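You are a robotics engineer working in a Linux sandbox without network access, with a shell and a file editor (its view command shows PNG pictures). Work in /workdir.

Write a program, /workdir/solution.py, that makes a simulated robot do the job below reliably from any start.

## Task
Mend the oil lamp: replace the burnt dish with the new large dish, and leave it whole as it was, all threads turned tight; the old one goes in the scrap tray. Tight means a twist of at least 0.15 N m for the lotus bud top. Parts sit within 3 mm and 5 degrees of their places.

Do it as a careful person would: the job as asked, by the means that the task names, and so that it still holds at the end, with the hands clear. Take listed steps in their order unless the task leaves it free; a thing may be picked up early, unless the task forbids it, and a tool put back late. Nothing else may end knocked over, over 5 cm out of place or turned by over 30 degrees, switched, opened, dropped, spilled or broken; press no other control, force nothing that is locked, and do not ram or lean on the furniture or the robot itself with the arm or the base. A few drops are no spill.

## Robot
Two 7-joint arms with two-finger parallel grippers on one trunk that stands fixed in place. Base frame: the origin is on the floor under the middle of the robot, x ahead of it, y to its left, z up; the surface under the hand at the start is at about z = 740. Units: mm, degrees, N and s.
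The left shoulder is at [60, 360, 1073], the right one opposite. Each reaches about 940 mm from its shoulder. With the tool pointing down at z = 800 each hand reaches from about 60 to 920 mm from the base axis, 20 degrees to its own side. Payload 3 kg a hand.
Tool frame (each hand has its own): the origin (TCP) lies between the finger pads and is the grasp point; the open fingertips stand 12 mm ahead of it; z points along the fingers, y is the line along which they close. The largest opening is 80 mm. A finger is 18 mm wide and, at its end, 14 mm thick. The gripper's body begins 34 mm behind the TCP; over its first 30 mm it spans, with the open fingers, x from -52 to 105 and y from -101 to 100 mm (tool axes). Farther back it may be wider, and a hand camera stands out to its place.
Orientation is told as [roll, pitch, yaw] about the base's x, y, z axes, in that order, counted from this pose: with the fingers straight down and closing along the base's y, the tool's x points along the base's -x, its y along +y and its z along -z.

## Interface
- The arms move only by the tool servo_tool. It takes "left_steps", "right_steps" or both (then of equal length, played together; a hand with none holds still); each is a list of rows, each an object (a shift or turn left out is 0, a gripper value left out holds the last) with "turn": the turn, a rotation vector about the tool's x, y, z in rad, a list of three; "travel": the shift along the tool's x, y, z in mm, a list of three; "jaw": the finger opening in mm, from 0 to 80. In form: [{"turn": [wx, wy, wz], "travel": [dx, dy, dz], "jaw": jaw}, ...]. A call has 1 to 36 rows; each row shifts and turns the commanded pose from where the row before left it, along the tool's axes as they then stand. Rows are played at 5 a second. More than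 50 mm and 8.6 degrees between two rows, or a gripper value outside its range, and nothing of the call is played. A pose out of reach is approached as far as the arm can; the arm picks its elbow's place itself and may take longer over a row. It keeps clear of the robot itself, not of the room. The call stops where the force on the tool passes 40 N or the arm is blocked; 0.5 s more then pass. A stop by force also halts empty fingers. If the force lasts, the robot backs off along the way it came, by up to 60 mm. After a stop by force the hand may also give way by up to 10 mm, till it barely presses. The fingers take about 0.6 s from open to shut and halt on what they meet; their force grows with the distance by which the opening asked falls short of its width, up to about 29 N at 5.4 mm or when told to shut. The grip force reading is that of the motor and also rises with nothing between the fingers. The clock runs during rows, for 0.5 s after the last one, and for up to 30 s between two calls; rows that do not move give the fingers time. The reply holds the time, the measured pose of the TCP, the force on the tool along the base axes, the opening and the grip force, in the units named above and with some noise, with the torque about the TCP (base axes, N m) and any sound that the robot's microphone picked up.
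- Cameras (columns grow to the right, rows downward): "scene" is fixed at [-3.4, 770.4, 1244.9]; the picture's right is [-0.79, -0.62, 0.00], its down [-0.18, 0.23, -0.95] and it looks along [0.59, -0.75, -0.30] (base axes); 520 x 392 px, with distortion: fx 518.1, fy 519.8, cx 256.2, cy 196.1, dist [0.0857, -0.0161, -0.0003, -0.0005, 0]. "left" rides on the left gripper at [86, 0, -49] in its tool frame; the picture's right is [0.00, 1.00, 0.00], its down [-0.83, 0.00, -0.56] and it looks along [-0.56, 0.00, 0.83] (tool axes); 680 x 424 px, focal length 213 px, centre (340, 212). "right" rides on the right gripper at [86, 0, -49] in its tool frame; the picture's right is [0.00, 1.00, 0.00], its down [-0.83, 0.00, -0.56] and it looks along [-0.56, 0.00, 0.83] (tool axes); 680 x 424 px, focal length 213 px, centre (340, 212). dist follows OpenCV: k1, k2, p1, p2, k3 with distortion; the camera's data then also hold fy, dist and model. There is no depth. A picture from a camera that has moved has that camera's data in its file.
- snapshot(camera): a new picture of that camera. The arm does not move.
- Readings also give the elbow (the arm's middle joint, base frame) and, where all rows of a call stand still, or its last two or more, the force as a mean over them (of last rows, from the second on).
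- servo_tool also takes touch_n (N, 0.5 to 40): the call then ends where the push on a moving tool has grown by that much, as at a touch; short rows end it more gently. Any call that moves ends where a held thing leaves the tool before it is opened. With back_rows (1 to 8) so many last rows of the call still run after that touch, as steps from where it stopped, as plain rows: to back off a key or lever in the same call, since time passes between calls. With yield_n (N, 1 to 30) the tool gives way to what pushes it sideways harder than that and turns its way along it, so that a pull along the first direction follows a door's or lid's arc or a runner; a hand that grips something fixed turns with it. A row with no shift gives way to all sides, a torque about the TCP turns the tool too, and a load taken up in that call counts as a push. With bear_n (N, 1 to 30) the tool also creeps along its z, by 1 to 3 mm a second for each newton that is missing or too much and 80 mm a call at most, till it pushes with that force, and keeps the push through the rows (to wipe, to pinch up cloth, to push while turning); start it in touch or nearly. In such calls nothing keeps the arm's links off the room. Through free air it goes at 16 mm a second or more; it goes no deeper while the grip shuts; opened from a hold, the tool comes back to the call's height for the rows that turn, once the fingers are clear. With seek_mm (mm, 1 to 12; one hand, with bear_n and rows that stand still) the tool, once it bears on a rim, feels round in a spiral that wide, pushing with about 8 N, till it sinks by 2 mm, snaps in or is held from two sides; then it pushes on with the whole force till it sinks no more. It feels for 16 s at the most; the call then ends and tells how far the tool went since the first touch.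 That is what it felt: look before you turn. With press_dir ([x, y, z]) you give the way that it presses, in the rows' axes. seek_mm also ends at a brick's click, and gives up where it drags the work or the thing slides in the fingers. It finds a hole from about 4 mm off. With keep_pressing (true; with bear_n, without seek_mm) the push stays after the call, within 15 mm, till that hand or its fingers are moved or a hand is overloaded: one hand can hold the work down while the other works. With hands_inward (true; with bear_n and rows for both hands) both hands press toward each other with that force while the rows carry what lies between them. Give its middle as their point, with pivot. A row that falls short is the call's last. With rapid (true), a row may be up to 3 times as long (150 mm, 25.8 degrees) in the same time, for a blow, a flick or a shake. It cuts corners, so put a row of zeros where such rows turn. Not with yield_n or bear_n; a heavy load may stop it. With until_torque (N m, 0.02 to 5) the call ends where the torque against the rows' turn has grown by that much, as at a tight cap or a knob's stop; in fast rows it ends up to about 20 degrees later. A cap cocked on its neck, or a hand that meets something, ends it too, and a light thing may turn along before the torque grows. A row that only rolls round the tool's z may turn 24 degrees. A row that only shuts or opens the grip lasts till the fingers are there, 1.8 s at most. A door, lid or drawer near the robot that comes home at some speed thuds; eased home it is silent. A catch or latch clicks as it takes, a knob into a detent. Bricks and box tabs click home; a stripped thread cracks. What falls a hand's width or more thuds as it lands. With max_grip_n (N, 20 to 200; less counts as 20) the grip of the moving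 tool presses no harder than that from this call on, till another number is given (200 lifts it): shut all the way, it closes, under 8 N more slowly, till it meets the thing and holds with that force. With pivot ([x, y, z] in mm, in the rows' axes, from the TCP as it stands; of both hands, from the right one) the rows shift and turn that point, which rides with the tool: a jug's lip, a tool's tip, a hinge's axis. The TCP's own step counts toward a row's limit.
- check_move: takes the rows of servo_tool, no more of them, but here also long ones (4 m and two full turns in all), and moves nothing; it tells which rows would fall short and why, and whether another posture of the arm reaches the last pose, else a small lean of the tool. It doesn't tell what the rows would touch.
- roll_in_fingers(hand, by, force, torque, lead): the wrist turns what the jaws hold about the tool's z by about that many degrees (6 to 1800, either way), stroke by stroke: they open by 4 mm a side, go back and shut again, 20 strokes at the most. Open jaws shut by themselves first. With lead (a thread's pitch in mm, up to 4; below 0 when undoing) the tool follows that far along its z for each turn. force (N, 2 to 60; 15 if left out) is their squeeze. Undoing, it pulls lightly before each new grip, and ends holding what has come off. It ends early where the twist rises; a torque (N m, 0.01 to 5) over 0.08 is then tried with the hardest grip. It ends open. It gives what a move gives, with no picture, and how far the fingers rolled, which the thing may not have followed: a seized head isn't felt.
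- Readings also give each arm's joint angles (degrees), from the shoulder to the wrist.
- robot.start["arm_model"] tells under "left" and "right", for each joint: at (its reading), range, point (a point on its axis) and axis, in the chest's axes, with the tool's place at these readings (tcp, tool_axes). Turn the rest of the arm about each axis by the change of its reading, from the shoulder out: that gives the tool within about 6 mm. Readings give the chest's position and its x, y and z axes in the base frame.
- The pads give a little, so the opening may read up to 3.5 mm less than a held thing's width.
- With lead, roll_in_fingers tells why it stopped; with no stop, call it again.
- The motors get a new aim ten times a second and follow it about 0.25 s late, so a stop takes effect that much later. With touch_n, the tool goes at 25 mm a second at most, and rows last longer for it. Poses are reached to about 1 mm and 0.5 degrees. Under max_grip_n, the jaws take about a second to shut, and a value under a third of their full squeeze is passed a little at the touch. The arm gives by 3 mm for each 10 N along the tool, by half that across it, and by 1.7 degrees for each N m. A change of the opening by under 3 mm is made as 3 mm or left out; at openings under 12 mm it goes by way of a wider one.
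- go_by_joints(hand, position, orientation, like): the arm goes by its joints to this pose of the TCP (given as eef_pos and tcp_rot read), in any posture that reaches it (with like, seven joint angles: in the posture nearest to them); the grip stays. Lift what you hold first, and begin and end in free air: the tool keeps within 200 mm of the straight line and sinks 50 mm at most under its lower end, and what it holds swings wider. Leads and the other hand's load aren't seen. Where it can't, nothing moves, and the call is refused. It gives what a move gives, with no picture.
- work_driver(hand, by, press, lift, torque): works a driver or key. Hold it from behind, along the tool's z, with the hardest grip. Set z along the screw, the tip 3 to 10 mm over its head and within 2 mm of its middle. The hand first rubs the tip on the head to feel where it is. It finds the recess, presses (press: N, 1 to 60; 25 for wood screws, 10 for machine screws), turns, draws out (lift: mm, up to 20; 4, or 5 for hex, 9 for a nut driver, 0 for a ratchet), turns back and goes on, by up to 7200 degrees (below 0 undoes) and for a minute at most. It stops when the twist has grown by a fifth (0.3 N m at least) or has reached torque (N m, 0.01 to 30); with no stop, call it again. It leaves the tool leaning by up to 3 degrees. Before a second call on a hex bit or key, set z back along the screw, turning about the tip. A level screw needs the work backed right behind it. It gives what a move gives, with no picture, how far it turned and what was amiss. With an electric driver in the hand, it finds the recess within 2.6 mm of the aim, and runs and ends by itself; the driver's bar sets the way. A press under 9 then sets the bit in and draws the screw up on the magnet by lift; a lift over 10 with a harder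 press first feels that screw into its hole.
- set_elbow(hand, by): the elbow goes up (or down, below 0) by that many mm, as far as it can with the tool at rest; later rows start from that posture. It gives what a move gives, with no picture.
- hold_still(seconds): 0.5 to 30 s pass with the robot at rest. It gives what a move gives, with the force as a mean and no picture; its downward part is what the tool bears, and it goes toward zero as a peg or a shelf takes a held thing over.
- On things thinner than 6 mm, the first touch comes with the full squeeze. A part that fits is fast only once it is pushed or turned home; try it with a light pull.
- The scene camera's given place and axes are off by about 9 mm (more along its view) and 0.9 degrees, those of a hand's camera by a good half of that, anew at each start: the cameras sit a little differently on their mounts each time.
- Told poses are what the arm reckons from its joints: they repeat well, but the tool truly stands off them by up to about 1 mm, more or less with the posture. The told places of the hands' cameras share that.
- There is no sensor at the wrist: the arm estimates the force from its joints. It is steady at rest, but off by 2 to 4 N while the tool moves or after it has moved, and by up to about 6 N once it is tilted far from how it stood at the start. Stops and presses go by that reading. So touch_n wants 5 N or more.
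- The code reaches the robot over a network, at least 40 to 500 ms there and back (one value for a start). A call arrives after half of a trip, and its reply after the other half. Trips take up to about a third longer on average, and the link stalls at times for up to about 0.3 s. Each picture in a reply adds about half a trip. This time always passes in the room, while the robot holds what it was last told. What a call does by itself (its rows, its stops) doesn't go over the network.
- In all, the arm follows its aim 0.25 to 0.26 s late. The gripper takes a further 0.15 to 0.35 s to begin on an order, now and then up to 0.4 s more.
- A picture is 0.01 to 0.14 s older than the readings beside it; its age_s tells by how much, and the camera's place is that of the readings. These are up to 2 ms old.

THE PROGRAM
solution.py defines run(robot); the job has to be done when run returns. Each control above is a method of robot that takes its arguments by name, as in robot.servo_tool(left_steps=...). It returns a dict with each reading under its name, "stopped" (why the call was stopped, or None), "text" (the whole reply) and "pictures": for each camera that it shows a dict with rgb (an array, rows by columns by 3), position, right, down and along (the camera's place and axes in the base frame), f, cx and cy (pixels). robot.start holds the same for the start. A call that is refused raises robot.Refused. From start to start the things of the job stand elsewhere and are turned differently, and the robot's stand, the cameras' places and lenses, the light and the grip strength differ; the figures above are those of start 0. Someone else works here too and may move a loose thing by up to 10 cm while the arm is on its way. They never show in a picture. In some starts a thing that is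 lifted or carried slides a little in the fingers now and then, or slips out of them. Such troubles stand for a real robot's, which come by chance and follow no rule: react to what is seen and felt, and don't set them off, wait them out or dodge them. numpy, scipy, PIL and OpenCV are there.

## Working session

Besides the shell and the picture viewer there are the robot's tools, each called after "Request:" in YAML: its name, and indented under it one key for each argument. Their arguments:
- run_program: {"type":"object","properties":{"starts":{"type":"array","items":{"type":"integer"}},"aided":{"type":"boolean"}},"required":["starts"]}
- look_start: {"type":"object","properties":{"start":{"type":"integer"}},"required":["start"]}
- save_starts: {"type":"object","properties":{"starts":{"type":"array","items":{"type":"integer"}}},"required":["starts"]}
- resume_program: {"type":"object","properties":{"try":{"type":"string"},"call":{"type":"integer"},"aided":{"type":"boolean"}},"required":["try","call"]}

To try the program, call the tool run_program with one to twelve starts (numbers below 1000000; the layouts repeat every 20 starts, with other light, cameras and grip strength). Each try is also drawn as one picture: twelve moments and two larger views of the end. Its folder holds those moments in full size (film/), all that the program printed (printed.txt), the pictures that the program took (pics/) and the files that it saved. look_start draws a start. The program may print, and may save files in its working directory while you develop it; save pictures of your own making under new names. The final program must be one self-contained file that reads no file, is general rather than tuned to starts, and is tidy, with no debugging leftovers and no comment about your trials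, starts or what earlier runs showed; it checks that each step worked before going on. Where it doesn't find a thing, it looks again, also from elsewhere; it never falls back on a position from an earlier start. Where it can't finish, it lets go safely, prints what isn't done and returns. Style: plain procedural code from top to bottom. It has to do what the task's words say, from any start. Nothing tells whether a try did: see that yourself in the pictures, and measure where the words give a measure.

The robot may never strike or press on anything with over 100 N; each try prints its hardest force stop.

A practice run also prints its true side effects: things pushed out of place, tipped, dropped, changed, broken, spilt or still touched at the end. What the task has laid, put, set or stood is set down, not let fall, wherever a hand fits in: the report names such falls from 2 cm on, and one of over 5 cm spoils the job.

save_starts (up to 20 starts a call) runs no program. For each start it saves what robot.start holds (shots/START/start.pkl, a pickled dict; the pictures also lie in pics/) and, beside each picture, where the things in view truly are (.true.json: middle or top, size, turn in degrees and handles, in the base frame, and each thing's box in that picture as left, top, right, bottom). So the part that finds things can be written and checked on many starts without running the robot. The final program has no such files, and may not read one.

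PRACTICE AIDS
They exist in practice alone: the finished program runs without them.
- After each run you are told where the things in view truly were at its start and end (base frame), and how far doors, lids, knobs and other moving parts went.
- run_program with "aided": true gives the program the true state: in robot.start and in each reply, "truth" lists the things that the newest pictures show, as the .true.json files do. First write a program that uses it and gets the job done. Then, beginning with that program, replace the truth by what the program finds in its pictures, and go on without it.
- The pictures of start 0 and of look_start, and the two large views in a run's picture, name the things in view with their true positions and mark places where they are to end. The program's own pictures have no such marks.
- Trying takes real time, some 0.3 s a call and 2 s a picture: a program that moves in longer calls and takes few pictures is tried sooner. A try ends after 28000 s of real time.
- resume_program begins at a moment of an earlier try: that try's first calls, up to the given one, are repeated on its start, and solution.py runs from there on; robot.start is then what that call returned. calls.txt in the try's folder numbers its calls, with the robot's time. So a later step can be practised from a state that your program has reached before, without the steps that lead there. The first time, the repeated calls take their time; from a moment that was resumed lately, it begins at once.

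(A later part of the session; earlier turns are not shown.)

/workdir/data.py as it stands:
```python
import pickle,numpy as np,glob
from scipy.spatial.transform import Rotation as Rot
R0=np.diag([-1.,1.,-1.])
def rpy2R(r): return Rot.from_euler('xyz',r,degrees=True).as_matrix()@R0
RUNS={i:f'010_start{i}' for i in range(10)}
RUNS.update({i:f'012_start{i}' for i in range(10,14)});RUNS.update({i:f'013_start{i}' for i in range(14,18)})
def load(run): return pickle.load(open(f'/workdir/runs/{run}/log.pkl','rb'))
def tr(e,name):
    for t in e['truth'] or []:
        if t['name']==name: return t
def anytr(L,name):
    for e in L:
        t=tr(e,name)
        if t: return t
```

Request:
run_program:
  starts: [104,108]
  aided: true

```text
start 104: the program ran to its end; ended at 525 s after 262 calls; force stops 0; side effects: none; picture: runs/022_start104/film.png
truly, at the start (base frame, mm): oil lamp foot middle [445.0, 161.0, 830.0], turned 123.0 degrees; large dish middle [596.0, -37.0, 754.0], turned 111.0 degrees; lamp spool middle [445.0, 161.0, 850.0], turned 123.0 degrees; small dish middle [449.0, 164.0, 877.0], turned 123.0 degrees; red enamel bead middle [445.0, 161.0, 900.0], turned 123.0 degrees; lotus bud top middle [445.0, 161.0, 929.0], turned 123.0 degrees; burnt dish middle [450.0, 165.0, 823.0], turned 123.0 degrees; scrap top [371.0, -100.0, 744.0], turned -90.0 degrees; scrap tray middle [371.0, -100.0, 755.0], turned -90.0 degrees
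truly, at the end (base frame, mm): oil lamp foot middle [445.0, 161.0, 830.0], turned 124.0 degrees; lamp stem middle [445.0, 160.0, 793.0], turned 123.0 degrees; large dish middle [626.0, 99.0, 754.0], turned 130.0 degrees; lamp spool middle [400.0, 301.0, 753.0], turned 108.0 degrees; small dish middle [602.0, 365.0, 754.0], turned 150.0 degrees; lotus bud top middle [600.0, 242.0, 760.0], turned 103.0 degrees; burnt dish middle [381.0, -101.0, 758.0], turned 98.0 degrees; scrap top [371.0, -101.0, 744.0], turned -90.0 degrees; oil lamp leaflet middle [800.0, 92.0, 873.0], turned -95.0 degrees
truly, parts that move: red gift box right inner wall turns from 90 (shut) to 0 (open) degrees: 0 at the start, 0 to 0 on the way, 0 at the end; red gift box right wall top turns from 90 (shut) to 0 (open) degrees: 0 at the start, 0 to 0 on the way, 0 at the end; red gift box right back ear turns from 90 (shut) to 0 (open) degrees: 0 at the start, 0 to 0 on the way, 0 at the end; red gift box right lid wing turns from 90 (shut) to 0 (open) degrees: 0 at the start, 0 to 0 on the way, 0 at the end; red gift box right outer wall turns from 90 (shut) to 0 (open) degrees: -0 at the start, -0 to -0 on the way, -0 at the end; red gift box right front ear turns from 90 (shut) to 0 (open) degrees: -0 at the start, -0 to -0 on the way, -0 at the end; red gift box back wall turns from 90 (shut) to 0 (open) degrees: -0 at the start, -0 to -0 on the way, -0 at the end; red gift box lid turns from 90 (shut) to 0 (open) degrees: -0 at the start, -0 to -0 on the way, -0 at the end
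Mishap: stopped in row 3 (left hand): the held thing left the tool; the commanded pose is now the measured one
Mishap: the fingers meet something on their way to the top
Mishap: the fingers meet something on their way to the top
Mishap: the fingers meet something on their way to the top
Mishap: something lies under the large
Mishap: the hand finds no way to bring the large to the table
Mishap: the hand finds no way to bring the large to the table
Mishap: the hand finds no way to bring the large to the table
Mishap: the hand finds no way to bring the large to the table
Mishap: the hand finds no way to bring the large to the table
Mishap: the hand finds no way to bring the large to the table
Stopped, as too much has gone wrong. Not done: the large is not on the lamp, the spool is not on the lamp, the small is not on the lamp, the bead is not on the lamp, the top is not on the lamp, the top is not tight.
Letting go where the hand is: the hand finds no way to bring the large to the table

start 108: the program ran to its end; ended at 692 s after 395 calls; force stops 1, the hardest at 40 N; side effects: none; picture: runs/022_start108/film.png
truly, at the start (base frame, mm): oil lamp foot middle [447.0, 199.0, 830.0], turned 106.0 degrees; large dish middle [614.0, -61.0, 754.0], turned 103.0 degrees; lamp spool middle [447.0, 199.0, 850.0], turned 106.0 degrees; small dish middle [451.0, 200.0, 877.0], turned 106.0 degrees; red enamel bead middle [447.0, 199.0, 900.0], turned 106.0 degrees; lotus bud top middle [447.0, 199.0, 929.0], turned 106.0 degrees; burnt dish middle [453.0, 201.0, 823.0], turned 106.0 degrees; scrap top [421.0, -50.0, 744.0], turned -90.0 degrees; red gift box right inner wall middle [454.0, 508.0, 741.0], turned to 0.0 degrees (shut 90.0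, open 0.0); red gift box right wall top middle [454.0, 540.0, 741.0], turned to 0.0 degrees (shut 90.0, open 0.0); red gift box right outer wall middle [454.0, 572.0, 741.0], turned to -0.0 degrees (shut 90.0, open 0.0); red gift box right front ear middle [372.0, 581.0, 741.0], turned to -0.0 degrees (shut 90.0, open 0.0); red gift box right back ear middle [535.0, 581.0, 741.0], turned to 0.0 degrees (shut 90.0, open 0.0)
truly, at the end (base frame, mm): oil lamp foot middle [447.0, 200.0, 830.0], turned 105.0 degrees; lamp stem middle [447.0, 200.0, 793.0], turned 105.0 degrees; large dish middle [452.0, 202.0, 823.0], turned 106.0 degrees; lamp spool middle [447.0, 201.0, 850.0], turned 113.0 degrees; small dish middle [451.0, 201.0, 877.0], turned 105.0 degrees; red enamel bead middle [446.0, 200.0, 900.0], turned 112.0 degrees; lotus bud top middle [447.0, 200.0, 929.0], turned -113.0 degrees; burnt dish middle [430.0, -50.0, 758.0], turned 90.0 degrees; scrap top [421.0, -50.0, 744.0], turned -90.0 degrees; scrap tray middle [421.0, -50.0, 755.0], turned -90.0 degrees; oil lamp leaflet middle [838.0, 97.0, 873.0], turned -97.0 degrees
truly, parts that move: red gift box right inner wall turns from 90 (shut) to 0 (open) degrees: 0 at the start, 0 to 0 on the way, 0 at the end; red gift box right wall top turns from 90 (shut) to 0 (open) degrees: 0 at the start, 0 to 0 on the way, 0 at the end; red gift box right outer wall turns from 90 (shut) to 0 (open) degrees: -0 at the start, -0 to -0 on the way, -0 at the end; red gift box right front ear turns from 90 (shut) to 0 (open) degrees: -0 at the start, -0 to -0 on the way, -0 at the end; red gift box right back ear turns from 90 (shut) to 0 (open) degrees: 0 at the start, 0 to 0 on the way, 0 at the end; red gift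 box right lid wing turns from 90 (shut) to 0 (open) degrees: 0 at the start, 0 to 0 on the way, 0 at the end; red gift box lid turns from 90 (shut) to 0 (open) degrees: -0 at the start, -0 to -0 on the way, -0 at the end; red gift box tuck flap turns from 90 (shut) to 0 (open) degrees: -0 at the start, -0 to -0 on the way, -0 at the end
Mishap: stopped in row 5 (left hand): the held thing left the tool; the commanded pose is now the measured one
Mishap: stopped in row 3 (left hand): the arm was blocked; the commanded pose is now the measured one
Mishap: stopped in row 3 (left hand): the force on the tool passed its limit at 40 N (the readings are from after the stop); the commanded pose is now the measured one
Mishap: stopped in row 3 (left hand): the arm was blocked; the commanded pose is now the measured one
Mishap: stopped in row 3 (left hand): the arm was blocked; the commanded pose is now the measured one
Mishap: stopped in row 3 (left hand): the arm was blocked (forearm on something outside); the commanded pose is now the measured one
Mishap: stopped in row 3 (left hand): the arm was blocked; the commanded pose is now the measured one
Mishap: stopped in row 3 (left hand): the arm was blocked (forearm on something outside); the commanded pose is now the measured one
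Mishap: stopped in row 3 (left hand): the arm was blocked (forearm on something outside); the commanded pose is now the measured one
Mishap: something lies under the top
The top is tight; after the last steps it still bore up to 0.17 N m
```

```bash
cd /workdir; cut -c1-200 runs/022_start104/out.txt | sed -n 20,140p
```

```text
 122.1   locate lamp True s0.52 err [0.3, -1.0, -0.0] yaw -0.3 tilt 0.0/0
 127.8   feel False 941.3 [445.1, 160.1, 940.6] [2.2, 0.9, -1.3]
 127.8   STOP stopped in row 3 (left hand): the held thing left the tool; the commanded pose is now the measured one
 129.2 take RAISED stopped in row 3 (left hand): the held thing left the tool; the commanded pose is now the 
 137.5   fallen top 3 4 s0.72 err [2.7, 5.0, 6.0] yaw -25.0 tilt 0.0/79 [([404.0, 17.0, 754.0], 79)]
 137.5 found top False call 69
 137.5   choose [406.7, 22.0, 758.5] b261 l0
 137.5   choose [406.7, 22.0, 758.5] b261 l0
 143.5   fallen top 4 1 s0.79 err [-0.7, -0.8, -0.4] yaw 4.0 tilt 79.0/79 [([404.0, 17.0, 754.0], 79)]
 143.5   choose [403.3, 16.2, 753.6] b280 l0
 150.1   fallen top 5 1 s0.76 err [-0.5, -0.8, -0.4] yaw 4.5 tilt 79.0/79 [([404.0, 17.0, 754.0], 79)]
 156.9   feel True 753.6 [403.5, 16.5, 763.4] [0.5, 1.0, 1.7]
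 156.9 take RAISED the fingers meet something on their way to the top
 156.9   choose [403.5, 16.2, 755.4] b111 l20
 156.9   choose [403.5, 16.2, 755.4] b111 l20
 165.3   fallen top 6 1 s0.71 err [-0.3, -0.7, -0.4] yaw 4.7 tilt 79.0/79 [([404.0, 17.0, 754.0], 79)]
 172.8   feel False 755.4 [404.4, 16.4, 757.8] [1.6, 2.9, 6.2]
 172.8   fallen top 7 1 s0.76 err [0.9, 1.3, -1.8] yaw 6.2 tilt 126.0/79 [([404.0, 17.0, 754.0], 79)]
 172.8   choose [404.9, 18.3, 755.4] b112 l20
 185.4   fallen top 8 1 s0.79 err [0.8, 1.4, -1.8] yaw 4.2 tilt 126.0/79 [([404.0, 17.0, 754.0], 79)]
 198.4   feel False 755.4 [404.9, 18.3, 755.3] [2.1, 0.3, 1.0]
 198.4   fallen top 9 1 s0.74 err [0.9, 1.7, -1.8] yaw 3.9 tilt 126.0/79 [([404.0, 17.0, 754.0], 79)]
 211.2 took top call 92
 211.2   choose [634.0, 290.9, 755.8] b227 l-26
 220.3   hold  s0.49/0.49 fit err [-226.7, -274.2, -64.8] yaw -30.3 tilt 126.0/32 | kept err [-1.2, -1.5, -3.3] yaw 23.3 tilt 79.8/32 gap 26.5
 224.3   feel True 740.0 [634.7, 290.5, 761.6] [1.8, 1.5, 0.9]
 226.3 LAID top table call 100
 235.4   fallen top 3 4 s0.87 err [1.0, -1.3, -0.4] yaw -5.0 tilt 79.0/79 [([654.0, 295.0, 754.0], 79)]
 235.4 found top False call 106
 235.4   choose [655.0, 293.7, 755.4] b215 l-20
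 235.4   choose [655.0, 293.7, 755.4] b215 l-20
 242.0   fallen top 4 1 s0.84 err [-0.4, -0.8, -0.4] yaw -4.0 tilt 79.0/79 [([654.0, 295.0, 754.0], 79)]
 247.3   STOP stopped in row 3 (left hand): the arm was blocked (forearm on something outside); the commanded pose is now the measured one
 249.6   feel True 755.4 [658.1, 291.7, 763.6] [1.8, 0.5, 0.5]
 249.6 take RAISED the fingers meet something on their way to the top
 249.6   choose [653.6, 294.2, 755.4] b216 l-20
 249.6   choose [653.6, 294.2, 755.4] b216 l-20
 253.0   fallen top 5 1 s0.82 err [-0.6, -1.0, -0.4] yaw -4.2 tilt 79.0/79 [([654.0, 295.0, 754.0], 79)]
 259.8   STOP stopped in row 3 (left hand): the arm was blocked (forearm on something outside); the commanded pose is now the measured one
 262.0   feel True 755.4 [657.6, 292.4, 763.2] [0.3, 0.4, 1.1]
 262.0 take RAISED the fingers meet something on their way to the top
 262.0   choose [653.4, 294.0, 753.6] b186 l0
 262.0   choose [653.4, 294.0, 753.6] b186 l0
 267.1   fallen top 6 1 s0.82 err [-0.3, -0.6, -0.4] yaw -3.5 tilt 79.0/79 [([654.0, 295.0, 754.0], 79)]
 276.0   feel False 753.6 [653.0, 294.7, 752.9] [2.7, 1.7, 1.4]
 276.0   fallen top 7 1 s0.76 err [-0.4, -0.2, -0.4] yaw -3.9 tilt 79.0/79 [([654.0, 295.0, 754.0], 79)]
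 288.8 took top call 126
 288.8   choose [536.2, 338.8, 753.4] b243 l0
 293.6   hold  s0.36/0.47 fit err [110.9, -51.4, -60.8] yaw 0.6 tilt 126.0/82 | kept err [0.9, 2.1, -0.1] yaw 9.5 tilt 78.8/82 gap 26.0
 297.6   feel True 740.0 [536.3, 339.6, 753.5] [0.8, 1.4, 0.4]
 299.8 LAID top table call 133
 308.8   fallen top 3 4 s0.88 err [1.0, -1.1, -0.4] yaw -0.6 tilt 79.0/79 [([530.0, 336.0, 754.0], 79)]
 308.8 found top False call 139
 308.8   choose [531.0, 334.9, 755.6] b274 l50
 308.8   choose [531.0, 334.9, 755.6] b274 l50
 314.4   fallen top 4 1 s0.82 err [0.2, -1.0, -0.4] yaw 1.7 tilt 79.0/79 [([530.0, 336.0, 754.0], 79)]
 320.6   feel False 755.6 [530.1, 335.7, 755.7] [1.2, 2.5, 2.3]
 320.6   fallen top 5 1 s0.81 err [0.4, -0.6, -0.4] yaw 0.2 tilt 79.0/79 [([530.0, 336.0, 754.0], 79)]
 330.0 took top call 147
 330.0   choose [519.3, 359.8, 761.4] b220 l-26
 336.1   hold  s0.74/0.81 fit err [9.3, -27.1, -68.8] yaw -11.4 tilt 126.0/4 | kept err [-0.9, -1.3, -0.4] yaw 6.9 tilt 3.2/4 gap 26.5
 340.2   feel True 740.0 [519.4, 360.3, 760.8] [2.5, 1.3, -0.5]
 342.2 LAID top table call 154
 351.5   fallen top 3 4 s0.73 err [1.2, -3.1, 0.0] yaw -33.0 tilt 0.0/0 [([521.0, 361.0, 760.0], 0)]
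 351.5 found top False call 160
 351.5   choose [522.2, 357.9, 758.5] b268 l0
 351.5   choose [522.2, 357.9, 758.5] b268 l0
 357.6   fallen top 4 1 s0.80 err [0.4, -2.4, 0.0] yaw -33.0 tilt 0.0/0 [([521.0, 361.0, 760.0], 0)]
 364.0   feel False 758.5 [521.1, 358.8, 758.8] [1.6, 1.6, 0.5]
 364.0   fallen top 5 1 s0.74 err [-0.3, -1.8, 0.0] yaw -33.0 tilt 0.0/0 [([521.0, 361.0, 760.0], 0)]
 373.4 took top call 168
 373.4   choose [599.8, 239.5, 758.6] b260 l-0
 377.5   hold  s0.55/0.56 fit err [-1.0, -2.0, 0.8] yaw -33.1 tilt 0.0/0 | kept err [-1.0, -2.0, -0.4] yaw -33.1 tilt 0.0/0 gap 26.2
 381.9   feel True 740.0 [599.9, 240.0, 758.4] [1.4, 1.8, 1.3]
 386.3   locate top True s0.72 err [0.3, -1.9, 0.0] yaw -33.0 tilt 0.0/0
 386.3 LAID top table call 177
 386.3   choose [445.3, 160.0, 904.0] b247 l0
 389.2   locate lamp True s0.56 err [-0.2, -1.5, -0.0] yaw -3.3 tilt 0.0/0
 393.0   feel False 904.0 [445.0, 159.4, 903.4] [2.1, 0.7, 0.6]
 393.0   locate lamp True s0.45 err [0.3, -1.0, -0.0] yaw -3.5 tilt 0.0/0
 396.4 took bead call 185
 396.4   choose [479.8, 359.5, 753.0] b249 l0
 399.8   hold  s0.64/0.73 fit err [-0.6, -0.9, -1.0] yaw -0.2 tilt 0.3/0 | kept err [-0.6, -0.9, 0.3] yaw -0.2 tilt 0.4/0 gap 27.5
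 404.1   feel True 740.0 [479.9, 359.7, 752.3] [1.1, 1.1, 2.0]
 407.7   locate bead True s0.88 err [-0.1, -1.0, 0.0] yaw 0.0 tilt 0.0/0
 407.7 LAID bead table call 194
 407.7   choose [445.3, 160.0, 892.0] b275 l40
 411.4   locate lamp True s0.64 err [-0.1, -1.5, -0.0] yaw -3.0 tilt 0.0/0
 415.4   feel False 892.0 [445.2, 159.5, 891.8] [0.4, 2.3, 3.1]
 415.4   locate lamp True s0.58 err [-0.5, -1.6, -0.0] yaw -2.7 tilt 0.0/0
 418.7 took small call 202
 418.7   choose [599.9, 360.4, 769.0] b276 l40
 421.8   hold  s0.80/0.81 fit err [-0.4, -1.5, 0.2] yaw 0.1 tilt 0.2/1 | kept err [-0.4, -2.1, 0.0] yaw 0.1 tilt 0.4/1 gap 23.0
 426.8   feel True 740.0 [600.4, 360.0, 768.8] [3.1, 2.5, 2.5]
 430.5   locate small True s0.75 err [0.2, -1.2, 0.0] yaw -0.1 tilt 0.0/0
 430.5 LAID small table call 211
 430.5   choose [444.5, 159.4, 854.0] b275 l40
 433.7   locate lamp True s0.75 err [0.1, -0.8, -0.0] yaw -0.2 tilt 0.0/0
 438.3   feel False 854.0 [445.0, 161.0, 853.7] [0.2, 1.8, 2.2]
 438.3   locate lamp True s0.69 err [0.0, -1.0, -0.0] yaw -0.4 tilt 0.0/0
 441.9 took spool call 219
 441.9   choose [400.6, 300.8, 756.8] b244 l40
 444.7   hold  s0.74/0.76 fit err [-0.8, -0.5, -0.3] yaw 2.1 tilt 0.0/0 | kept err [-0.8, -0.5, -0.3] yaw 2.1 tilt 0.0/0 gap 23.0
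 448.9   feel True 740.0 [400.6, 301.2, 756.6] [0.6, 2.2, 3.0]
 452.5   locate spool True s0.74 err [0.3, -0.9, 0.0] yaw 2.0 tilt 0.0/0
 452.5 LAID spool table call 228
 452.5   choose [445.0, 160.0, 836.0] b275 l40
 455.5   locate lamp True s0.75 err [0.8, -0.9, -0.0] yaw -0.5 tilt 0.0/0
 460.2   feel False 836.0 [446.0, 159.9, 836.7] [0.6, 2.4, 2.7]
 460.2   locate lamp True s0.82 err [0.5, -0.8, -0.0] yaw -0.6 tilt 0.0/0
 464.2 took burnt call 236
 464.2   choose [375.0, -101.9, 771.6] b278 l40
 466.0   hold  s0.85/0.85 fit err [-0.4, -0.3, 0.3] yaw 0.4 tilt 0.0/0 | kept err [-0.7, -0.6, -0.3] yaw 0.4 tilt 0.0/0 gap 23.0
 466.0   locate tray True s0.55 err [3.2, -1.7, 0.0] yaw -19.0 tilt 0.0/None
 472.9   feel True 740.0 [374.0, -101.8, 771.4] [0.3, 1.6, 0.8]
 476.4   locate burnt True s0.78 err [-0.0, -0.3, 0.0] yaw 0.1 tilt 0.0/0
 476.4 LAID burnt tray call 245
 476.4   check left hand would fall short: row 7, 8 (row 7: joint 1 at its end (1 is at the shoulder); short by 50.0 mm and 33.0 degrees; another posture of the arm 
 476.4   check left hand would fall short: row 7, 8 (row 7: joint 1 at its end (1 is at the shoulder); short by 24.0 mm and 16.0 degrees; another posture of the arm 
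 476.4   choose [591.8, -41.3, 764.0] b226 l-20
 481.3   locate large True s0.79 err [1.4, -0.7, 0.0] yaw 0.1 tilt 0.0/0
```

View /workdir/runs/022_start104/film.png

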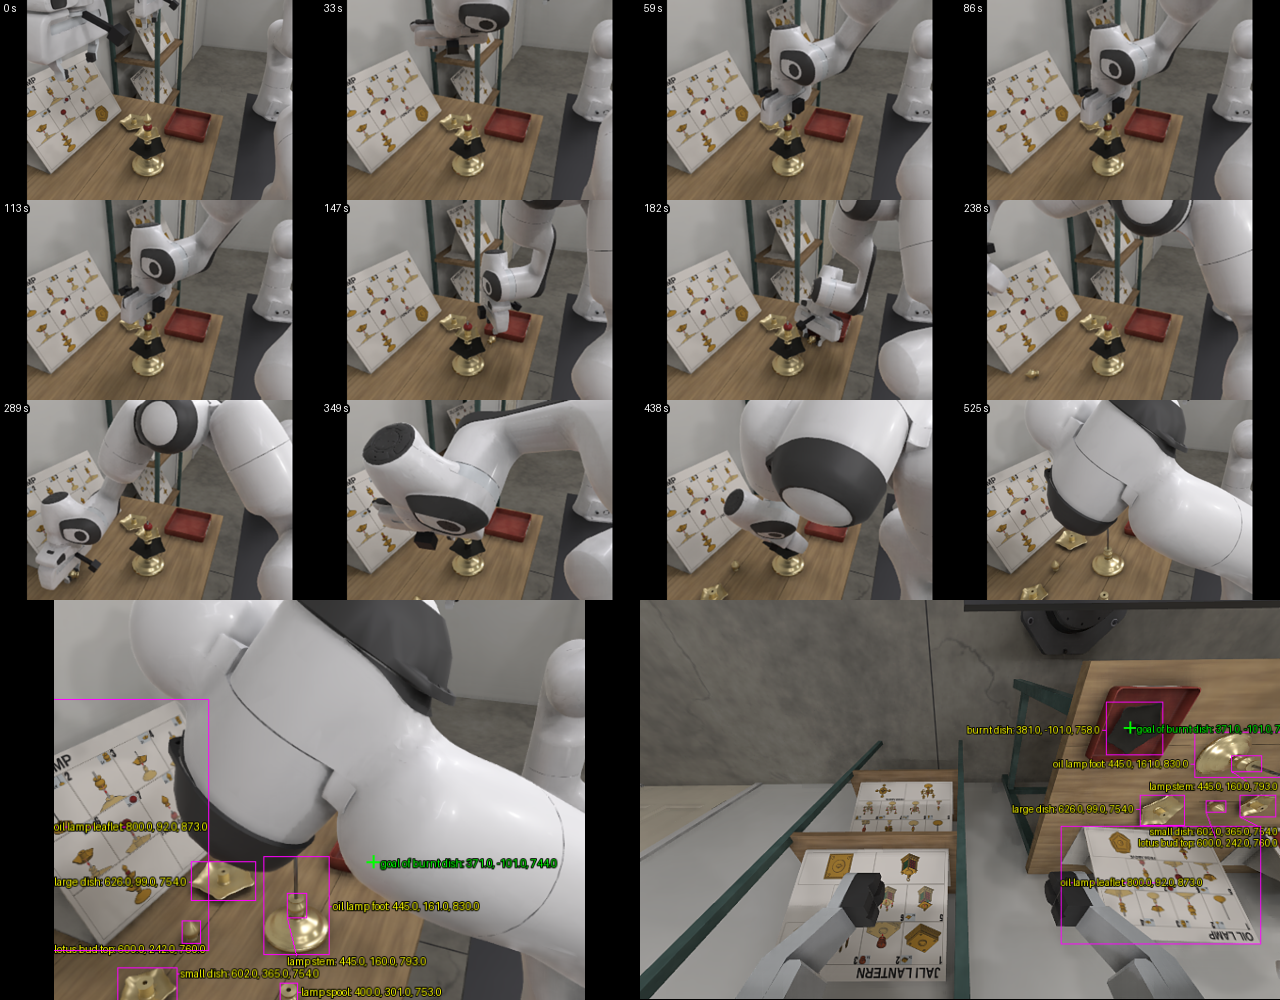

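```bash
cd /workdir; cut -c1-200 runs/022_start104/out.txt | sed -n 140,160p; python - <<'E'
import pickle,numpy as np
L=pickle.load(open('runs/022_start104/log.pkl','rb'))
last=None
for i,(n,kw,r) in enumerate(L):
    if 'left_joint angles' not in r: continue
    q=np.array(r['left_joint angles'])
    if i>60 and (last is None or np.abs(q-last).max()>22):
        print(i,round(r['clock']),np.round(r['left_eef_pos']).astype(int).tolist(),q.round().astype(int).tolist(),np.round(r['left_elbow']).astype(int).tolist());last=q
print([(j['range']) for j in L[0][2]['arm_model']['left']['joints']] if 'joints' in L[0][2]['arm_model']['left'] else L[0][2]['arm_model']['left'].keys())
E
```

```text
 481.3   locate large True s0.79 err [1.4, -0.7, 0.0] yaw 0.1 tilt 0.0/0
 485.2   feel False 764.0 [592.0, -40.0, 763.3] [2.4, 1.8, 0.8]
 485.2   locate large True s0.37 err [3.1, 0.2, 0.0] yaw -0.2 tilt 0.0/0
 511.2 took large call 255
 511.2   choose [619.9, 100.0, 763.6] b233 l-20
 514.9   hold  s0.47/0.52 fit err [1.3, 0.7, 1.5] yaw 0.6 tilt 0.3/0 | kept err [1.9, 1.0, -0.2] yaw 0.6 tilt 0.6/0 gap 23.0
 518.5   STOP stopped in row 3 (left hand): the arm was blocked (forearm on something outside); the commanded pose is now the measured one
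 520.2   feel True 740.0 [622.4, 97.7, 787.4] [2.8, 2.1, -1.1]
 520.2 set_down RAISED something lies under the large
 520.2 put_on_rod RAISED something lies under the large
 520.2   choose None
 520.2 set_down RAISED the hand finds no way to bring the large to the table
 520.2 put_on_rod RAISED the hand finds no way to bring the large to the table
 520.2   choose None
 520.2 set_down RAISED the hand finds no way to bring the large to the table
 520.2 put_on_rod RAISED the hand finds no way to bring the large to the table
 520.2   choose None
 520.2 set_down RAISED the hand finds no way to bring the large to the table
 520.2 put_on_rod RAISED the hand finds no way to bring the large to the table
 520.2   choose None
 520.2 set_down RAISED the hand finds no way to bring the large to the table
61 128 [445, 160, 941] [8, -8, 20, 149, 4, 38, 92] [90, 328, 1397]
64 133 [447, 350, 1039] [0, -24, -10, 150, 30, 61, 68] [6, 374, 1395]
68 138 [577, 179, 1039] [10, 4, 0, 121, 34, 62, 69] [160, 341, 1383]
72 144 [406, 21, 823] [28, 18, 15, 140, -11, 23, 89] [201, 261, 1350]
81 165 [403, 16, 820] [50, 20, -2, 133, -28, 39, -42] [180, 218, 1341]
94 220 [634, 290, 816] [35, 30, -28, 128, -41, 10, 91] [265, 265, 1309]
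101 231 [620, 470, 1040] [13, 9, -34, 116, 39, 66, 66] [182, 379, 1375]
103 233 [490, 300, 1040] [21, -17, -22, 142, 28, 58, 70] [54, 395, 1398]
105 235 [750, 299, 1040] [17, 30, -25, 85, 44, 76, 70] [286, 328, 1307]
109 242 [655, 294, 820] [32, 31, -24, 127, -5, 9, 47] [272, 266, 1303]
121 267 [653, 294, 817] [25, 32, -18, 116, 17, 35, -5] [285, 284, 1298]
128 294 [535, 340, 813] [29, 20, -24, 141, 21, 23, 48] [231, 302, 1345]
134 304 [539, 511, 1040] [22, -6, -47, 130, 30, 60, 70] [105, 408, 1393]
136 306 [419, 340, 1040] [24, -34, -32, 155, 15, 57, 80] [-34, 449, 1373]
138 309 [670, 341, 1040] [29, 17, -39, 107, 44, 70, 65] [220, 331, 1356]
142 314 [531, 336, 820] [23, 29, -34, 131, 74, 70, 24] [273, 322, 1318]
149 336 [520, 360, 822] [50, 24, -53, 146, -73, -2, 115] [223, 271, 1342]
152 340 [519, 360, 761] [58, 48, -58, 144, -59, -20, 116] [261, 176, 1253]
155 347 [520, 551, 1040] [54, -36, -80, 132, -6, 53, 98] [23, 547, 1338]
157 349 [419, 382, 1040] [40, -50, -55, 156, -11, 56, 100] [-59, 546, 1313]
159 352 [650, 380, 1040] [102, -33, -103, 114, -2, 56, 94] [177, 526, 1329]
163 358 [522, 358, 823] [54, 23, -48, 142, 40, 28, 60] [213, 254, 1341]
179 389 [446, 160, 964] [82, -18, -56, 147, -21, 45, 82] [121, 420, 1388]
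187 400 [480, 360, 813] [123, -20, -131, 149, -42, 23, 99] [200, 461, 1351]
196 411 [446, 160, 965] [95, -33, -81, 147, 11, 43, 76] [155, 511, 1346]
204 422 [600, 361, 828] [113, -46, -124, 128, 4, 31, 76] [226, 570, 1260]
213 434 [444, 160, 965] [94, -31, -79, 148, 13, 44, 74] [151, 506, 1351]
216 438 [445, 161, 854] [120, -36, -109, 148, 12, 30, 67] [231, 499, 1314]
219 442 [445, 161, 970] [93, -31, -78, 147, 14, 45, 75] [148, 505, 1352]
221 445 [401, 302, 816] [102, -37, -114, 150, -8, 45, 53] [180, 557, 1304]
230 456 [444, 160, 965] [93, -29, -78, 147, 17, 44, 72] [148, 493, 1358]
232 458 [446, 160, 871] [118, -31, -105, 148, 17, 32, 64] [216, 484, 1332]
236 464 [446, 160, 970] [92, -28, -77, 147, 18, 46, 72] [144, 488, 1361]
238 466 [487, 0, 965] [148, -36, -113, 117, 7, 58, 72] [280, 406, 1310]
240 470 [375, -102, 813] [164, -61, -119, 123, -23, 33, 94] [364, 374, 1190]
249 481 [592, -41, 828] [164, -67, -112, 104, -93, 66, 97] [373, 371, 1167]
262 525 [624, 96, 1080] [138, -57, -83, 107, -77, 88, 95] [308, 472, 1253]
dict_keys(['at', 'range', 'point', 'axis', 'slides', 'tcp', 'tool_axes'])
```

```bash
cd /workdir; cut -c1-170 runs/022_start108/out.txt | grep -v "locate\|feel False" | sed -n 1,90p
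```

```text
   0.0 plan {}
  15.6   choose [447.0, 198.9, 927.5] b247 l0
 127.5 took top call 62
 127.5   choose [620.0, 220.0, 757.8] b246 l-0
 127.5   STOP stopped in row 5 (left hand): the held thing left the tool; the commanded pose is now the measured one
 129.5 set_down RAISED stopped in row 5 (left hand): the held thing left the tool; the commanded pose is now the 
 138.6   fallen top 3 4 s0.89 err [0.4, -0.2, -0.4] yaw -18.4 tilt 79.0/79 [([652.0, 130.0, 754.0], 79)]
 138.6 found top False call 71
 138.6   choose [652.4, 129.8, 755.4] b238 l-20
 138.6   choose [652.4, 129.8, 755.4] b238 l-20
 145.3   fallen top 4 1 s0.87 err [-0.7, -0.2, -0.4] yaw -18.2 tilt 79.0/79 [([652.0, 130.0, 754.0], 79)]
 151.9   fallen top 5 1 s0.79 err [-1.8, -0.4, -0.4] yaw -16.0 tilt 79.0/79 [([652.0, 130.0, 754.0], 79)]
 159.0 took top call 79
 159.0   choose [629.3, 197.6, 755.4] b236 l-20
 162.7   hold  s0.56/0.73 fit err [12.5, -76.6, -59.4] yaw -10.0 tilt 79.0/79 | kept err [-1.1, -0.8, 0.2] yaw -16.5 tilt 79.2/79 gap 26.4
 162.7   STOP stopped in row 3 (left hand): the arm was blocked; the commanded pose is now the measured one
 164.3 set_down RAISED stopped in row 3 (left hand): the arm was blocked; the commanded pose is now the measured 
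 164.3   choose [629.3, 197.6, 755.4] b236 l-20
 167.6   hold  s0.56/0.73 fit err [12.5, -77.6, -59.4] yaw -10.0 tilt 79.0/79 | kept err [-1.3, -0.8, 0.7] yaw -16.5 tilt 79.2/79 gap 26.4
 167.6   STOP stopped in row 3 (left hand): the force on the tool passed its limit at 40 N (the readings are from after the stop); the commanded pose is now the measured 
 169.2 set_down RAISED stopped in row 3 (left hand): the force on the tool passed its limit at 40 N (the readings
 169.2   choose [629.3, 197.6, 755.4] b236 l-20
 172.5   hold  s0.56/0.73 fit err [12.5, -77.6, -59.4] yaw -11.0 tilt 79.0/79 | kept err [-1.0, -1.6, 0.8] yaw -17.4 tilt 79.3/79 gap 26.4
 172.5   STOP stopped in row 3 (left hand): the arm was blocked; the commanded pose is now the measured one
 174.0 set_down RAISED stopped in row 3 (left hand): the arm was blocked; the commanded pose is now the measured 
 174.0   choose [629.3, 197.6, 755.4] b236 l-20
 177.3   hold  s0.56/0.73 fit err [12.5, -77.6, -60.4] yaw -11.0 tilt 79.0/79 | kept err [-1.4, -0.8, 0.2] yaw -17.4 tilt 79.3/79 gap 26.4
 177.3   STOP stopped in row 3 (left hand): the arm was blocked; the commanded pose is now the measured one
 178.9 set_down RAISED stopped in row 3 (left hand): the arm was blocked; the commanded pose is now the measured 
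 178.9   choose [629.3, 197.6, 755.4] b236 l-20
 182.2   hold  s0.56/0.73 fit err [12.5, -76.6, -60.4] yaw -10.0 tilt 79.0/79 | kept err [-1.3, -1.0, 0.0] yaw -16.5 tilt 79.0/79 gap 26.4
 182.2   STOP stopped in row 3 (left hand): the arm was blocked (forearm on something outside); the commanded pose is now the measured one
 183.8 set_down RAISED stopped in row 3 (left hand): the arm was blocked (forearm on something outside); the comm
 183.8   choose [629.3, 197.6, 755.4] b236 l-20
 187.1   hold  s0.56/0.73 fit err [13.5, -76.6, -60.4] yaw -10.0 tilt 79.0/79 | kept err [-0.9, -1.4, -0.1] yaw -16.5 tilt 79.0/79 gap 26.4
 187.1   STOP stopped in row 3 (left hand): the arm was blocked; the commanded pose is now the measured one
 188.7 set_down RAISED stopped in row 3 (left hand): the arm was blocked; the commanded pose is now the measured 
 188.7   choose [629.3, 197.6, 755.4] b236 l-20
 192.0   hold  s0.56/0.73 fit err [13.5, -76.6, -59.4] yaw -7.0 tilt 79.0/76 | kept err [-0.3, -0.5, 1.1] yaw -13.5 tilt 79.0/76 gap 26.4
 192.0   STOP stopped in row 3 (left hand): the arm was blocked (forearm on something outside); the commanded pose is now the measured one
 193.6 set_down RAISED stopped in row 3 (left hand): the arm was blocked (forearm on something outside); the comm
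 193.6   choose [629.3, 197.6, 755.4] b236 l-20
 196.9   hold  s0.56/0.73 fit err [13.5, -76.6, -59.4] yaw -7.0 tilt 79.0/76 | kept err [-0.2, -0.7, 0.9] yaw -13.6 tilt 79.0/76 gap 26.4
 196.9   STOP stopped in row 3 (left hand): the arm was blocked (forearm on something outside); the commanded pose is now the measured one
 198.5 set_down RAISED stopped in row 3 (left hand): the arm was blocked (forearm on something outside); the comm
 198.5   choose [629.3, 197.6, 755.4] b236 l-20
 201.8   hold  s0.56/0.73 fit err [13.5, -78.6, -58.4] yaw -7.0 tilt 79.0/76 | kept err [-0.7, -1.5, 1.0] yaw -13.3 tilt 79.1/76 gap 26.4
 203.3   STOP stopped in row 1 (left hand): the arm was blocked; the commanded pose is now the measured one
 204.4   feel True 740.0 [632.4, 192.6, 796.6] [-0.3, 0.2, -1.4]
 204.4 set_down RAISED something lies under the top
 204.4   choose [649.3, 297.6, 755.4] b226 l-20
 208.2   hold  s0.56/0.73 fit err [-5.5, -177.6, -59.4] yaw -7.0 tilt 79.0/75 | kept err [0.4, -0.4, 1.1] yaw -13.6 tilt 79.0/75 gap 26.4
 212.2   feel True 740.0 [648.9, 298.3, 756.8] [0.1, 0.1, -0.2]
 214.6 LAID top table call 123
 223.4   fallen top 3 4 s0.85 err [0.5, -0.1, -0.4] yaw -30.7 tilt 79.0/79 [([656.0, 295.0, 754.0], 79)]
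 223.4 found top False call 129
 223.4   choose [656.5, 294.9, 755.4] b66 l-20
 223.4   choose [656.5, 294.9, 755.4] b66 l-20
 235.9   fallen top 4 1 s0.87 err [1.3, 1.4, -0.4] yaw -31.2 tilt 79.0/79 [([656.0, 295.0, 754.0], 79)]
 242.6   fallen top 5 1 s0.82 err [1.5, 2.0, -0.4] yaw -31.6 tilt 79.0/79 [([656.0, 295.0, 754.0], 79)]
 251.7 took top call 138
 251.7   choose [500.1, 338.3, 761.5] b283 l48
 262.8   hold  s0.62/0.78 fit err [155.5, -44.6, -66.8] yaw 24.9 tilt 126.0/11 | kept err [0.2, -0.7, 2.3] yaw -8.9 tilt 11.1/11 gap 26.4
 266.9   feel True 740.0 [500.5, 337.3, 763.2] [-4.4, 0.2, -1.4]
 269.2 LAID top table call 146
 276.7   fallen top 3 4 s0.78 err [-1.0, -1.0, 0.0] yaw 0.0 tilt 0.0/0 [([500.0, 339.0, 760.0], 0)]
 276.7 found top False call 152
 276.7   choose [499.0, 338.0, 758.5] b86 l0
 276.7   choose [499.0, 338.0, 758.5] b86 l0
 288.0   fallen top 4 1 s0.81 err [-1.0, -4.4, -7.8] yaw -26.2 tilt 126.0/0 [([500.0, 339.0, 760.0], 0)]
 288.0   choose [499.0, 334.6, 756.0] b265 l40
 300.6   fallen top 5 1 s0.81 err [-0.5, -0.3, 0.0] yaw 0.0 tilt 0.0/0 [([500.0, 339.0, 760.0], 0)]
 300.6   choose [499.5, 338.7, 758.5] b93 l0
 313.1   fallen top 6 1 s0.80 err [-0.4, -0.2, 0.0] yaw 0.0 tilt 0.0/0 [([500.0, 339.0, 760.0], 0)]
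 319.8   fallen top 7 1 s0.84 err [-0.5, -0.6, 0.0] yaw 0.0 tilt 0.0/0 [([500.0, 339.0, 760.0], 0)]
 328.2 took top call 169
 328.2   choose [599.8, 279.5, 758.9] b259 l0
 335.6   hold  s0.72/0.74 fit err [0.1, -0.1, 0.3] yaw -0.3 tilt 0.3/0 | kept err [0.1, -0.1, 0.3] yaw -0.3 tilt 0.2/0 gap 26.4
 340.0   feel True 740.0 [600.0, 279.4, 758.6] [-0.6, 0.3, 0.8]
 343.8 LAID top table call 178
 343.8   choose [446.6, 199.3, 904.0] b247 l0
 354.2 took bead call 186
 354.2   choose [459.7, 399.2, 753.6] b243 l0
 357.6   hold  s0.60/0.60 fit err [0.0, 0.5, -2.1] yaw 0.1 tilt 0.4/0 | kept err [0.0, 0.5, 0.3] yaw 0.1 tilt 0.7/0 gap 27.3
 362.0   feel True 740.0 [459.9, 399.0, 753.2] [0.4, 0.0, 0.5]
 365.6 LAID bead table call 195
 365.6   choose [446.8, 200.0, 892.0] b275 l40
 376.5 took small call 203
 376.5   choose [580.0, 400.1, 769.1] b273 l40
 379.9   hold  s0.74/0.75 fit err [-0.3, -0.2, -0.6] yaw 0.5 tilt 0.0/0 | kept err [-0.4, 0.6, -0.8] yaw 0.5 tilt 0.0/0 gap 22.6
```

```bash
cd /workdir; ls runs/022_start108/ runs/022_start108/film; python - <<'E'
import pickle,numpy as np
L=pickle.load(open('runs/022_start108/log.pkl','rb'))
for i,(n,kw,r) in enumerate(L):
    if 'left_joint angles' in r and 78<i<90: print(i,n,round(r['clock']),r['left_eef_pos'],r['left_tcp_rot'],r['left_joint angles'],r['left_elbow'],r['left_wrist_force'],r['stopped'])
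m=L[0][2]['arm_model']['left']
for k,v in m.items(): print(k,v)
E
cat kin.py
```

```text
runs/022_start108/:
calls.txt
film
film.png
log.pkl
out.txt
pics
printed.txt
solution.py

runs/022_start108/film:
00_0s.png
01_37s.png
02_67s.png
03_103s.png
04_136s.png
05_177s.png
06_219s.png
07_288s.png
08_362s.png
09_450s.png
10_562s.png
11_692s.png
79 servo_tool 159 [650.9, 129.0, 755.1] [0.0, -20.0, 36.5] [24.1, 42.2, -2.5, 109.5, -41.9, 23.4, 96.9] [311.2, 252.1, 1251.9] [0.3, -0.8, 2.7] None
81 servo_tool 163 [628.7, 197.1, 814.5] [-0.2, -19.9, 40.1] [18.0, 29.2, -1.8, 122.0, -42.8, 23.1, 95.4] [276.1, 293.1, 1308.0] [-0.2, -0.4, -0.5] None
83 servo_tool 164 [629.5, 197.1, 800.3] [-0.2, -19.9, 40.1] [18.7, 31.3, -2.8, 121.2, -43.8, 21.9, 96.7] [283.0, 288.9, 1300.3] [-0.7, -1.5, 0.3] stopped in row 3 (left hand): the arm was blocked; the commanded pose is now the measured one
85 servo_tool 168 [629.1, 198.0, 815.1] [-0.2, -19.9, 40.1] [18.7, 29.2, -2.6, 122.1, -42.1, 22.9, 94.9] [275.1, 291.0, 1309.0] [0.2, 0.2, -0.6] None
87 servo_tool 169 [629.4, 198.9, 800.4] [0.3, -20.1, 40.0] [19.5, 31.3, -3.6, 121.2, -43.2, 22.1, 96.2] [283.1, 286.9, 1300.0] [0.7, -1.7, -0.6] stopped in row 3 (left hand): the force on the tool passed its limit at 40 N (the readings are from after the stop); the commanded pose is now the measured one
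89 servo_tool 172 [629.1, 197.4, 815.1] [-0.3, -19.8, 40.3] [19.5, 29.2, -3.4, 122.2, -41.2, 22.6, 94.4] [275.0, 289.1, 1308.9] [-0.4, 0.0, -0.9] None
at [2.48, -33.81, 0.88, 148.27, 0.51, 65.53, 2.97]
range [[-164.0, 164.0], [-99.0, 99.0], [-164.0, 164.0], [6.0, 174.0], [-164.0, 164.0], [-33.0, 179.0], [-209.0, 119.0]]
point [[60.0, 360.0, 0.0], [60.0, 360.0, 0.0], [-115.7, 367.6, 262.6], [-47.2, 363.4, 308.5], [335.9, 342.6, 224.5], [335.9, 342.6, 224.5], [423.8, 338.0, 117.5]]
axis [[0.0, 0.0, -1.0], [0.0432, 0.9991, 0.0], [0.5559, -0.0241, -0.8309], [0.056, 0.9984, 0.0086], [-0.909, 0.0475, 0.4141], [0.0523, 0.9986, 0.0004], [-0.0002, -0.0004, 1.0]]
slides [False, False, False, False, False, False, False]
tcp [423.8, 338.1, 17.5]
tool_axes [[-1.0, 0.0006, -0.0002], [0.0006, 1.0, 0.0004], [0.0002, 0.0004, -1.0]]
from data import *
import math
AM=pickle.load(open('/workdir/shots/0/start.pkl','rb'))['arm_model']['left']
AX=np.array(AM['axis']);AX/=np.linalg.norm(AX,axis=1)[:,None];PT=np.array(AM['point'])+[0,0,1073];Q0=np.radians(AM['at']);LIM=np.radians(AM['range'])
TCP=np.array(AM['tcp'])+[0,0,1073];TA=np.array(AM['tool_axes']).T
def rodr(a,t):
    K=np.array([[0,-a[2],a[1]],[a[2],0,-a[0]],[-a[1],a[0],0]]);return np.eye(3)+math.sin(t)*K+(1-math.cos(t))*K@K
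def fk(q):
    R=np.eye(3);t=np.zeros(3);P=[];A=[]
    for i in range(7):
        P.append(R@PT[i]+t);A.append(R@AX[i]);Ri=rodr(AX[i],q[i]-Q0[i]);t=t+R@(PT[i]-Ri@PT[i]);R=R@Ri
    return R@TCP+t,R@TA,np.array(P),np.array(A)
def tilted(az,th):
    a,t=np.radians([az,th]); u=np.array([np.cos(a),np.sin(a),0]); up=np.array([0,0,1.])
    z=u*np.sin(t)-up*np.cos(t); x=u*np.cos(t)+up*np.sin(t)
    return np.column_stack([x,np.cross(z,x),z])
def ik(q,p,R,n=40,k=0.3):
    q=q.copy()
    for it in range(n):
        pp,RR,P,A=fk(q)
        e=np.r_[(p-pp)/300,Rot.from_matrix(R@RR.T).as_rotvec()]
        J=np.vstack([np.cross(A,pp-P).T/300,A.T])
        Ji=J.T@np.linalg.inv(J@J.T+1e-3*np.eye(6))
        g=np.zeros(7);g[2]=-q[2]*0.3
        lo=q-LIM[:,0];hi=LIM[:,1]-q
        g+=np.clip(0.35-lo,0,None)*2-np.clip(0.35-hi,0,None)*2
        dq=Ji@e+(np.eye(7)-np.linalg.pinv(J)@J)@g*k*(it<n-5)
        q=np.clip(q+dq*min(1,0.3/np.abs(dq).max()),LIM[:,0],LIM[:,1])
    pp,RR,P,A=fk(q)
    err=np.linalg.norm(p-pp)+100*np.linalg.norm(Rot.from_matrix(R@RR.T).as_rotvec())
    return q,err,np.degrees(np.minimum(q-LIM[:,0],LIM[:,1]-q)),P
if __name__=='__main__':
    for p in [(380,130,831),(380,130,960),(542,201,831),(687,270,831),(592,-35,831),(371,-100,770),(371,-200,770),(521,-100,770),(577,-20,766),(706,-85,766),(592,-196,766),(450,330,760)]:
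        p=np.array(p,float);rho=math.degrees(math.atan2(p[1]-360,p[0]-60));o=[]
        for az in (-60,-40,-20,0,20,40,60,90,220,240,260,280,300,320):
            q=np.radians([-rho,10,0,120,0,50,np.clip(az-180-rho,-200,110)])
            q,*_=ik(q,p+[0,0,100],tilted(az,0),15);q,*_=ik(q,p+[0,0,60],tilted(az,20),10)
            q,err,m,P=ik(q,p,tilted(az,40))
            o.append(f'{az}:'+('--' if err>2 else f'{m.min():.0f}(j{m.argmin()+1},{np.degrees(q[2]):.0f})'))
        print(p,int(rho),' '.join(o))
```

View /workdir/runs/022_start108/film.png

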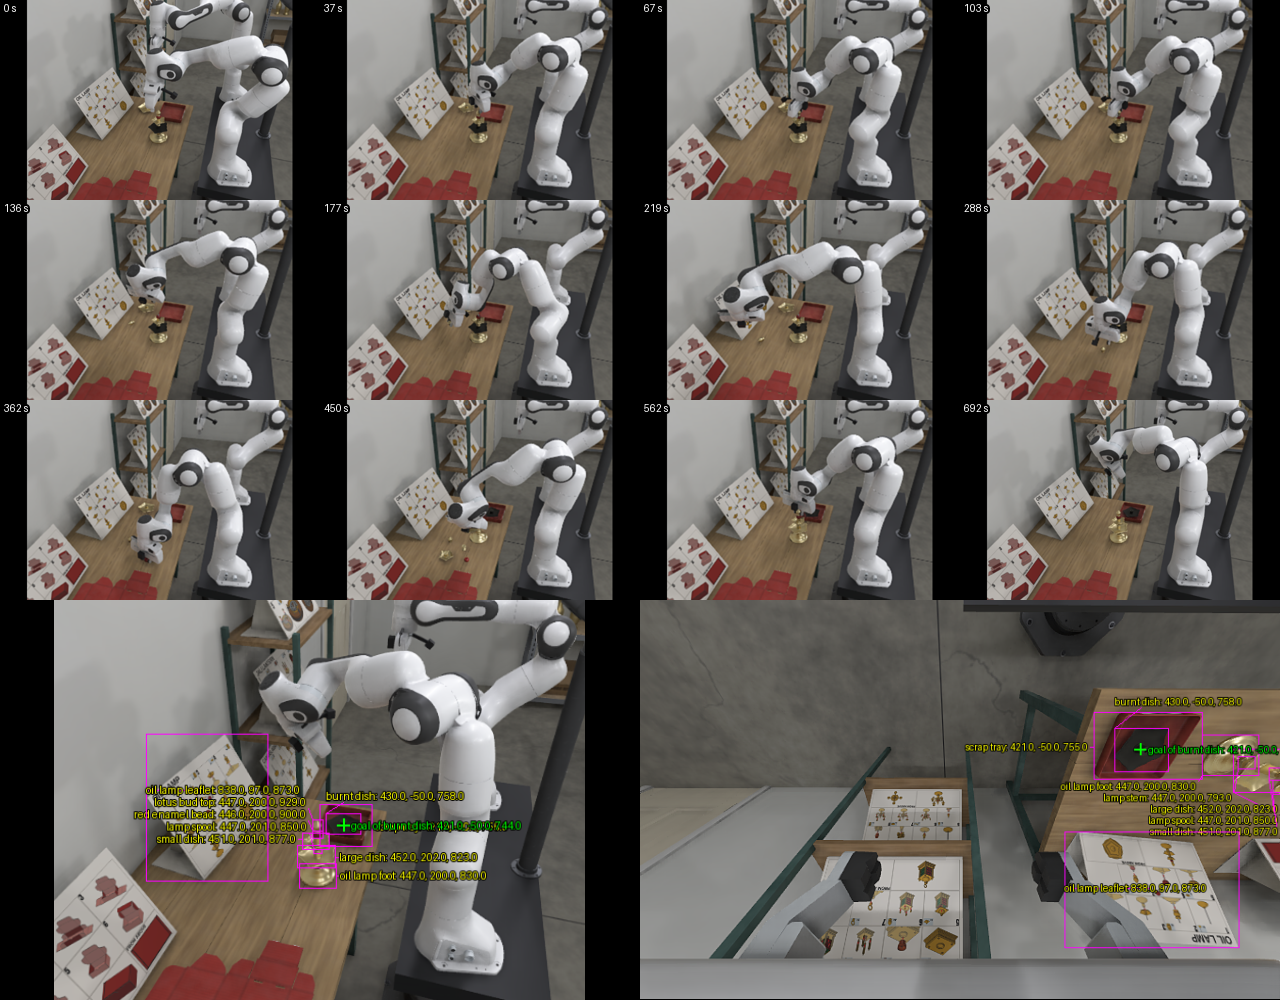

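```bash
cd /workdir; python - <<'E'
import cv2,numpy as np,kin
a=cv2.imread('runs/022_start108/film/05_177s.png');print(a.shape)
cv2.imwrite('/tmp/v.png',cv2.resize(a[60:330,80:420],None,fx=3,fy=3,interpolation=cv2.INTER_CUBIC))
for q in ([18.7, 31.3, -2.8, 121.2, -43.8, 21.9, 96.7],):
    p,R,P,A=kin.fk(np.radians(q));print(p.round(),P.round(),A.round(2))
import pickle
for r,ts in (('104',(247,252)),('104',(518,521))):
  L=pickle.load(open(f'runs/022_start{r}/log.pkl','rb'))
  for i,(n,kw,x) in enumerate(L):
    if 'left_joint angles' in x and ts[0]<=x['clock']<=ts[1]:
        p,R,P,A=kin.fk(np.radians(x['left_joint angles']));print(i,p.round(),x['left_joint angles'],'elbow',P[3].round(),'wrist',P[4].round(),'ax6',A[5].round(2))
E
```

```text
(400, 640, 3)
[629. 197. 800.] [[  60.  360. 1073.]
 [  60.  360. 1073.]
 [ 215.  307. 1343.]
 [ 283.  289. 1300.]
 [ 526.  226.  998.]
 [ 526.  226.  998.]
 [ 603.  176.  894.]] [[ 0.    0.   -1.  ]
 [ 0.32  0.95  0.  ]
 [-0.49  0.17 -0.85]
 [ 0.28  0.96  0.03]
 [-0.45  0.11  0.89]
 [ 0.79  0.51  0.34]
 [-0.26 -0.22  0.94]]
111 [653. 294. 790.] [31.0, 35.6, -22.8, 125.8, -4.3, 6.1, 47.1] elbow [ 287.  261. 1286.] wrist [511. 289. 964.] ax6 [0.27 0.93 0.25]
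112 [658. 291. 764.] [29.8, 40.0, -21.3, 123.8, -3.3, 2.6, 47.6] elbow [ 302.  256. 1266.] wrist [513. 288. 936.] ax6 [0.27 0.93 0.25]
259 [620. 101. 804.] [145.3, -71.4, -108.8, 112.8, -99.6, 71.0, 107.9] elbow [ 358.  471. 1149.] wrist [ 542.  154. 1007.] ax6 [0.94 0.14 0.32]
260 [623.  98. 788.] [146.5, -72.6, -110.5, 111.6, -101.3, 69.9, 108.7] elbow [ 361.  467. 1140.] wrist [544. 153. 991.] ax6 [0.94 0.13 0.33]
```

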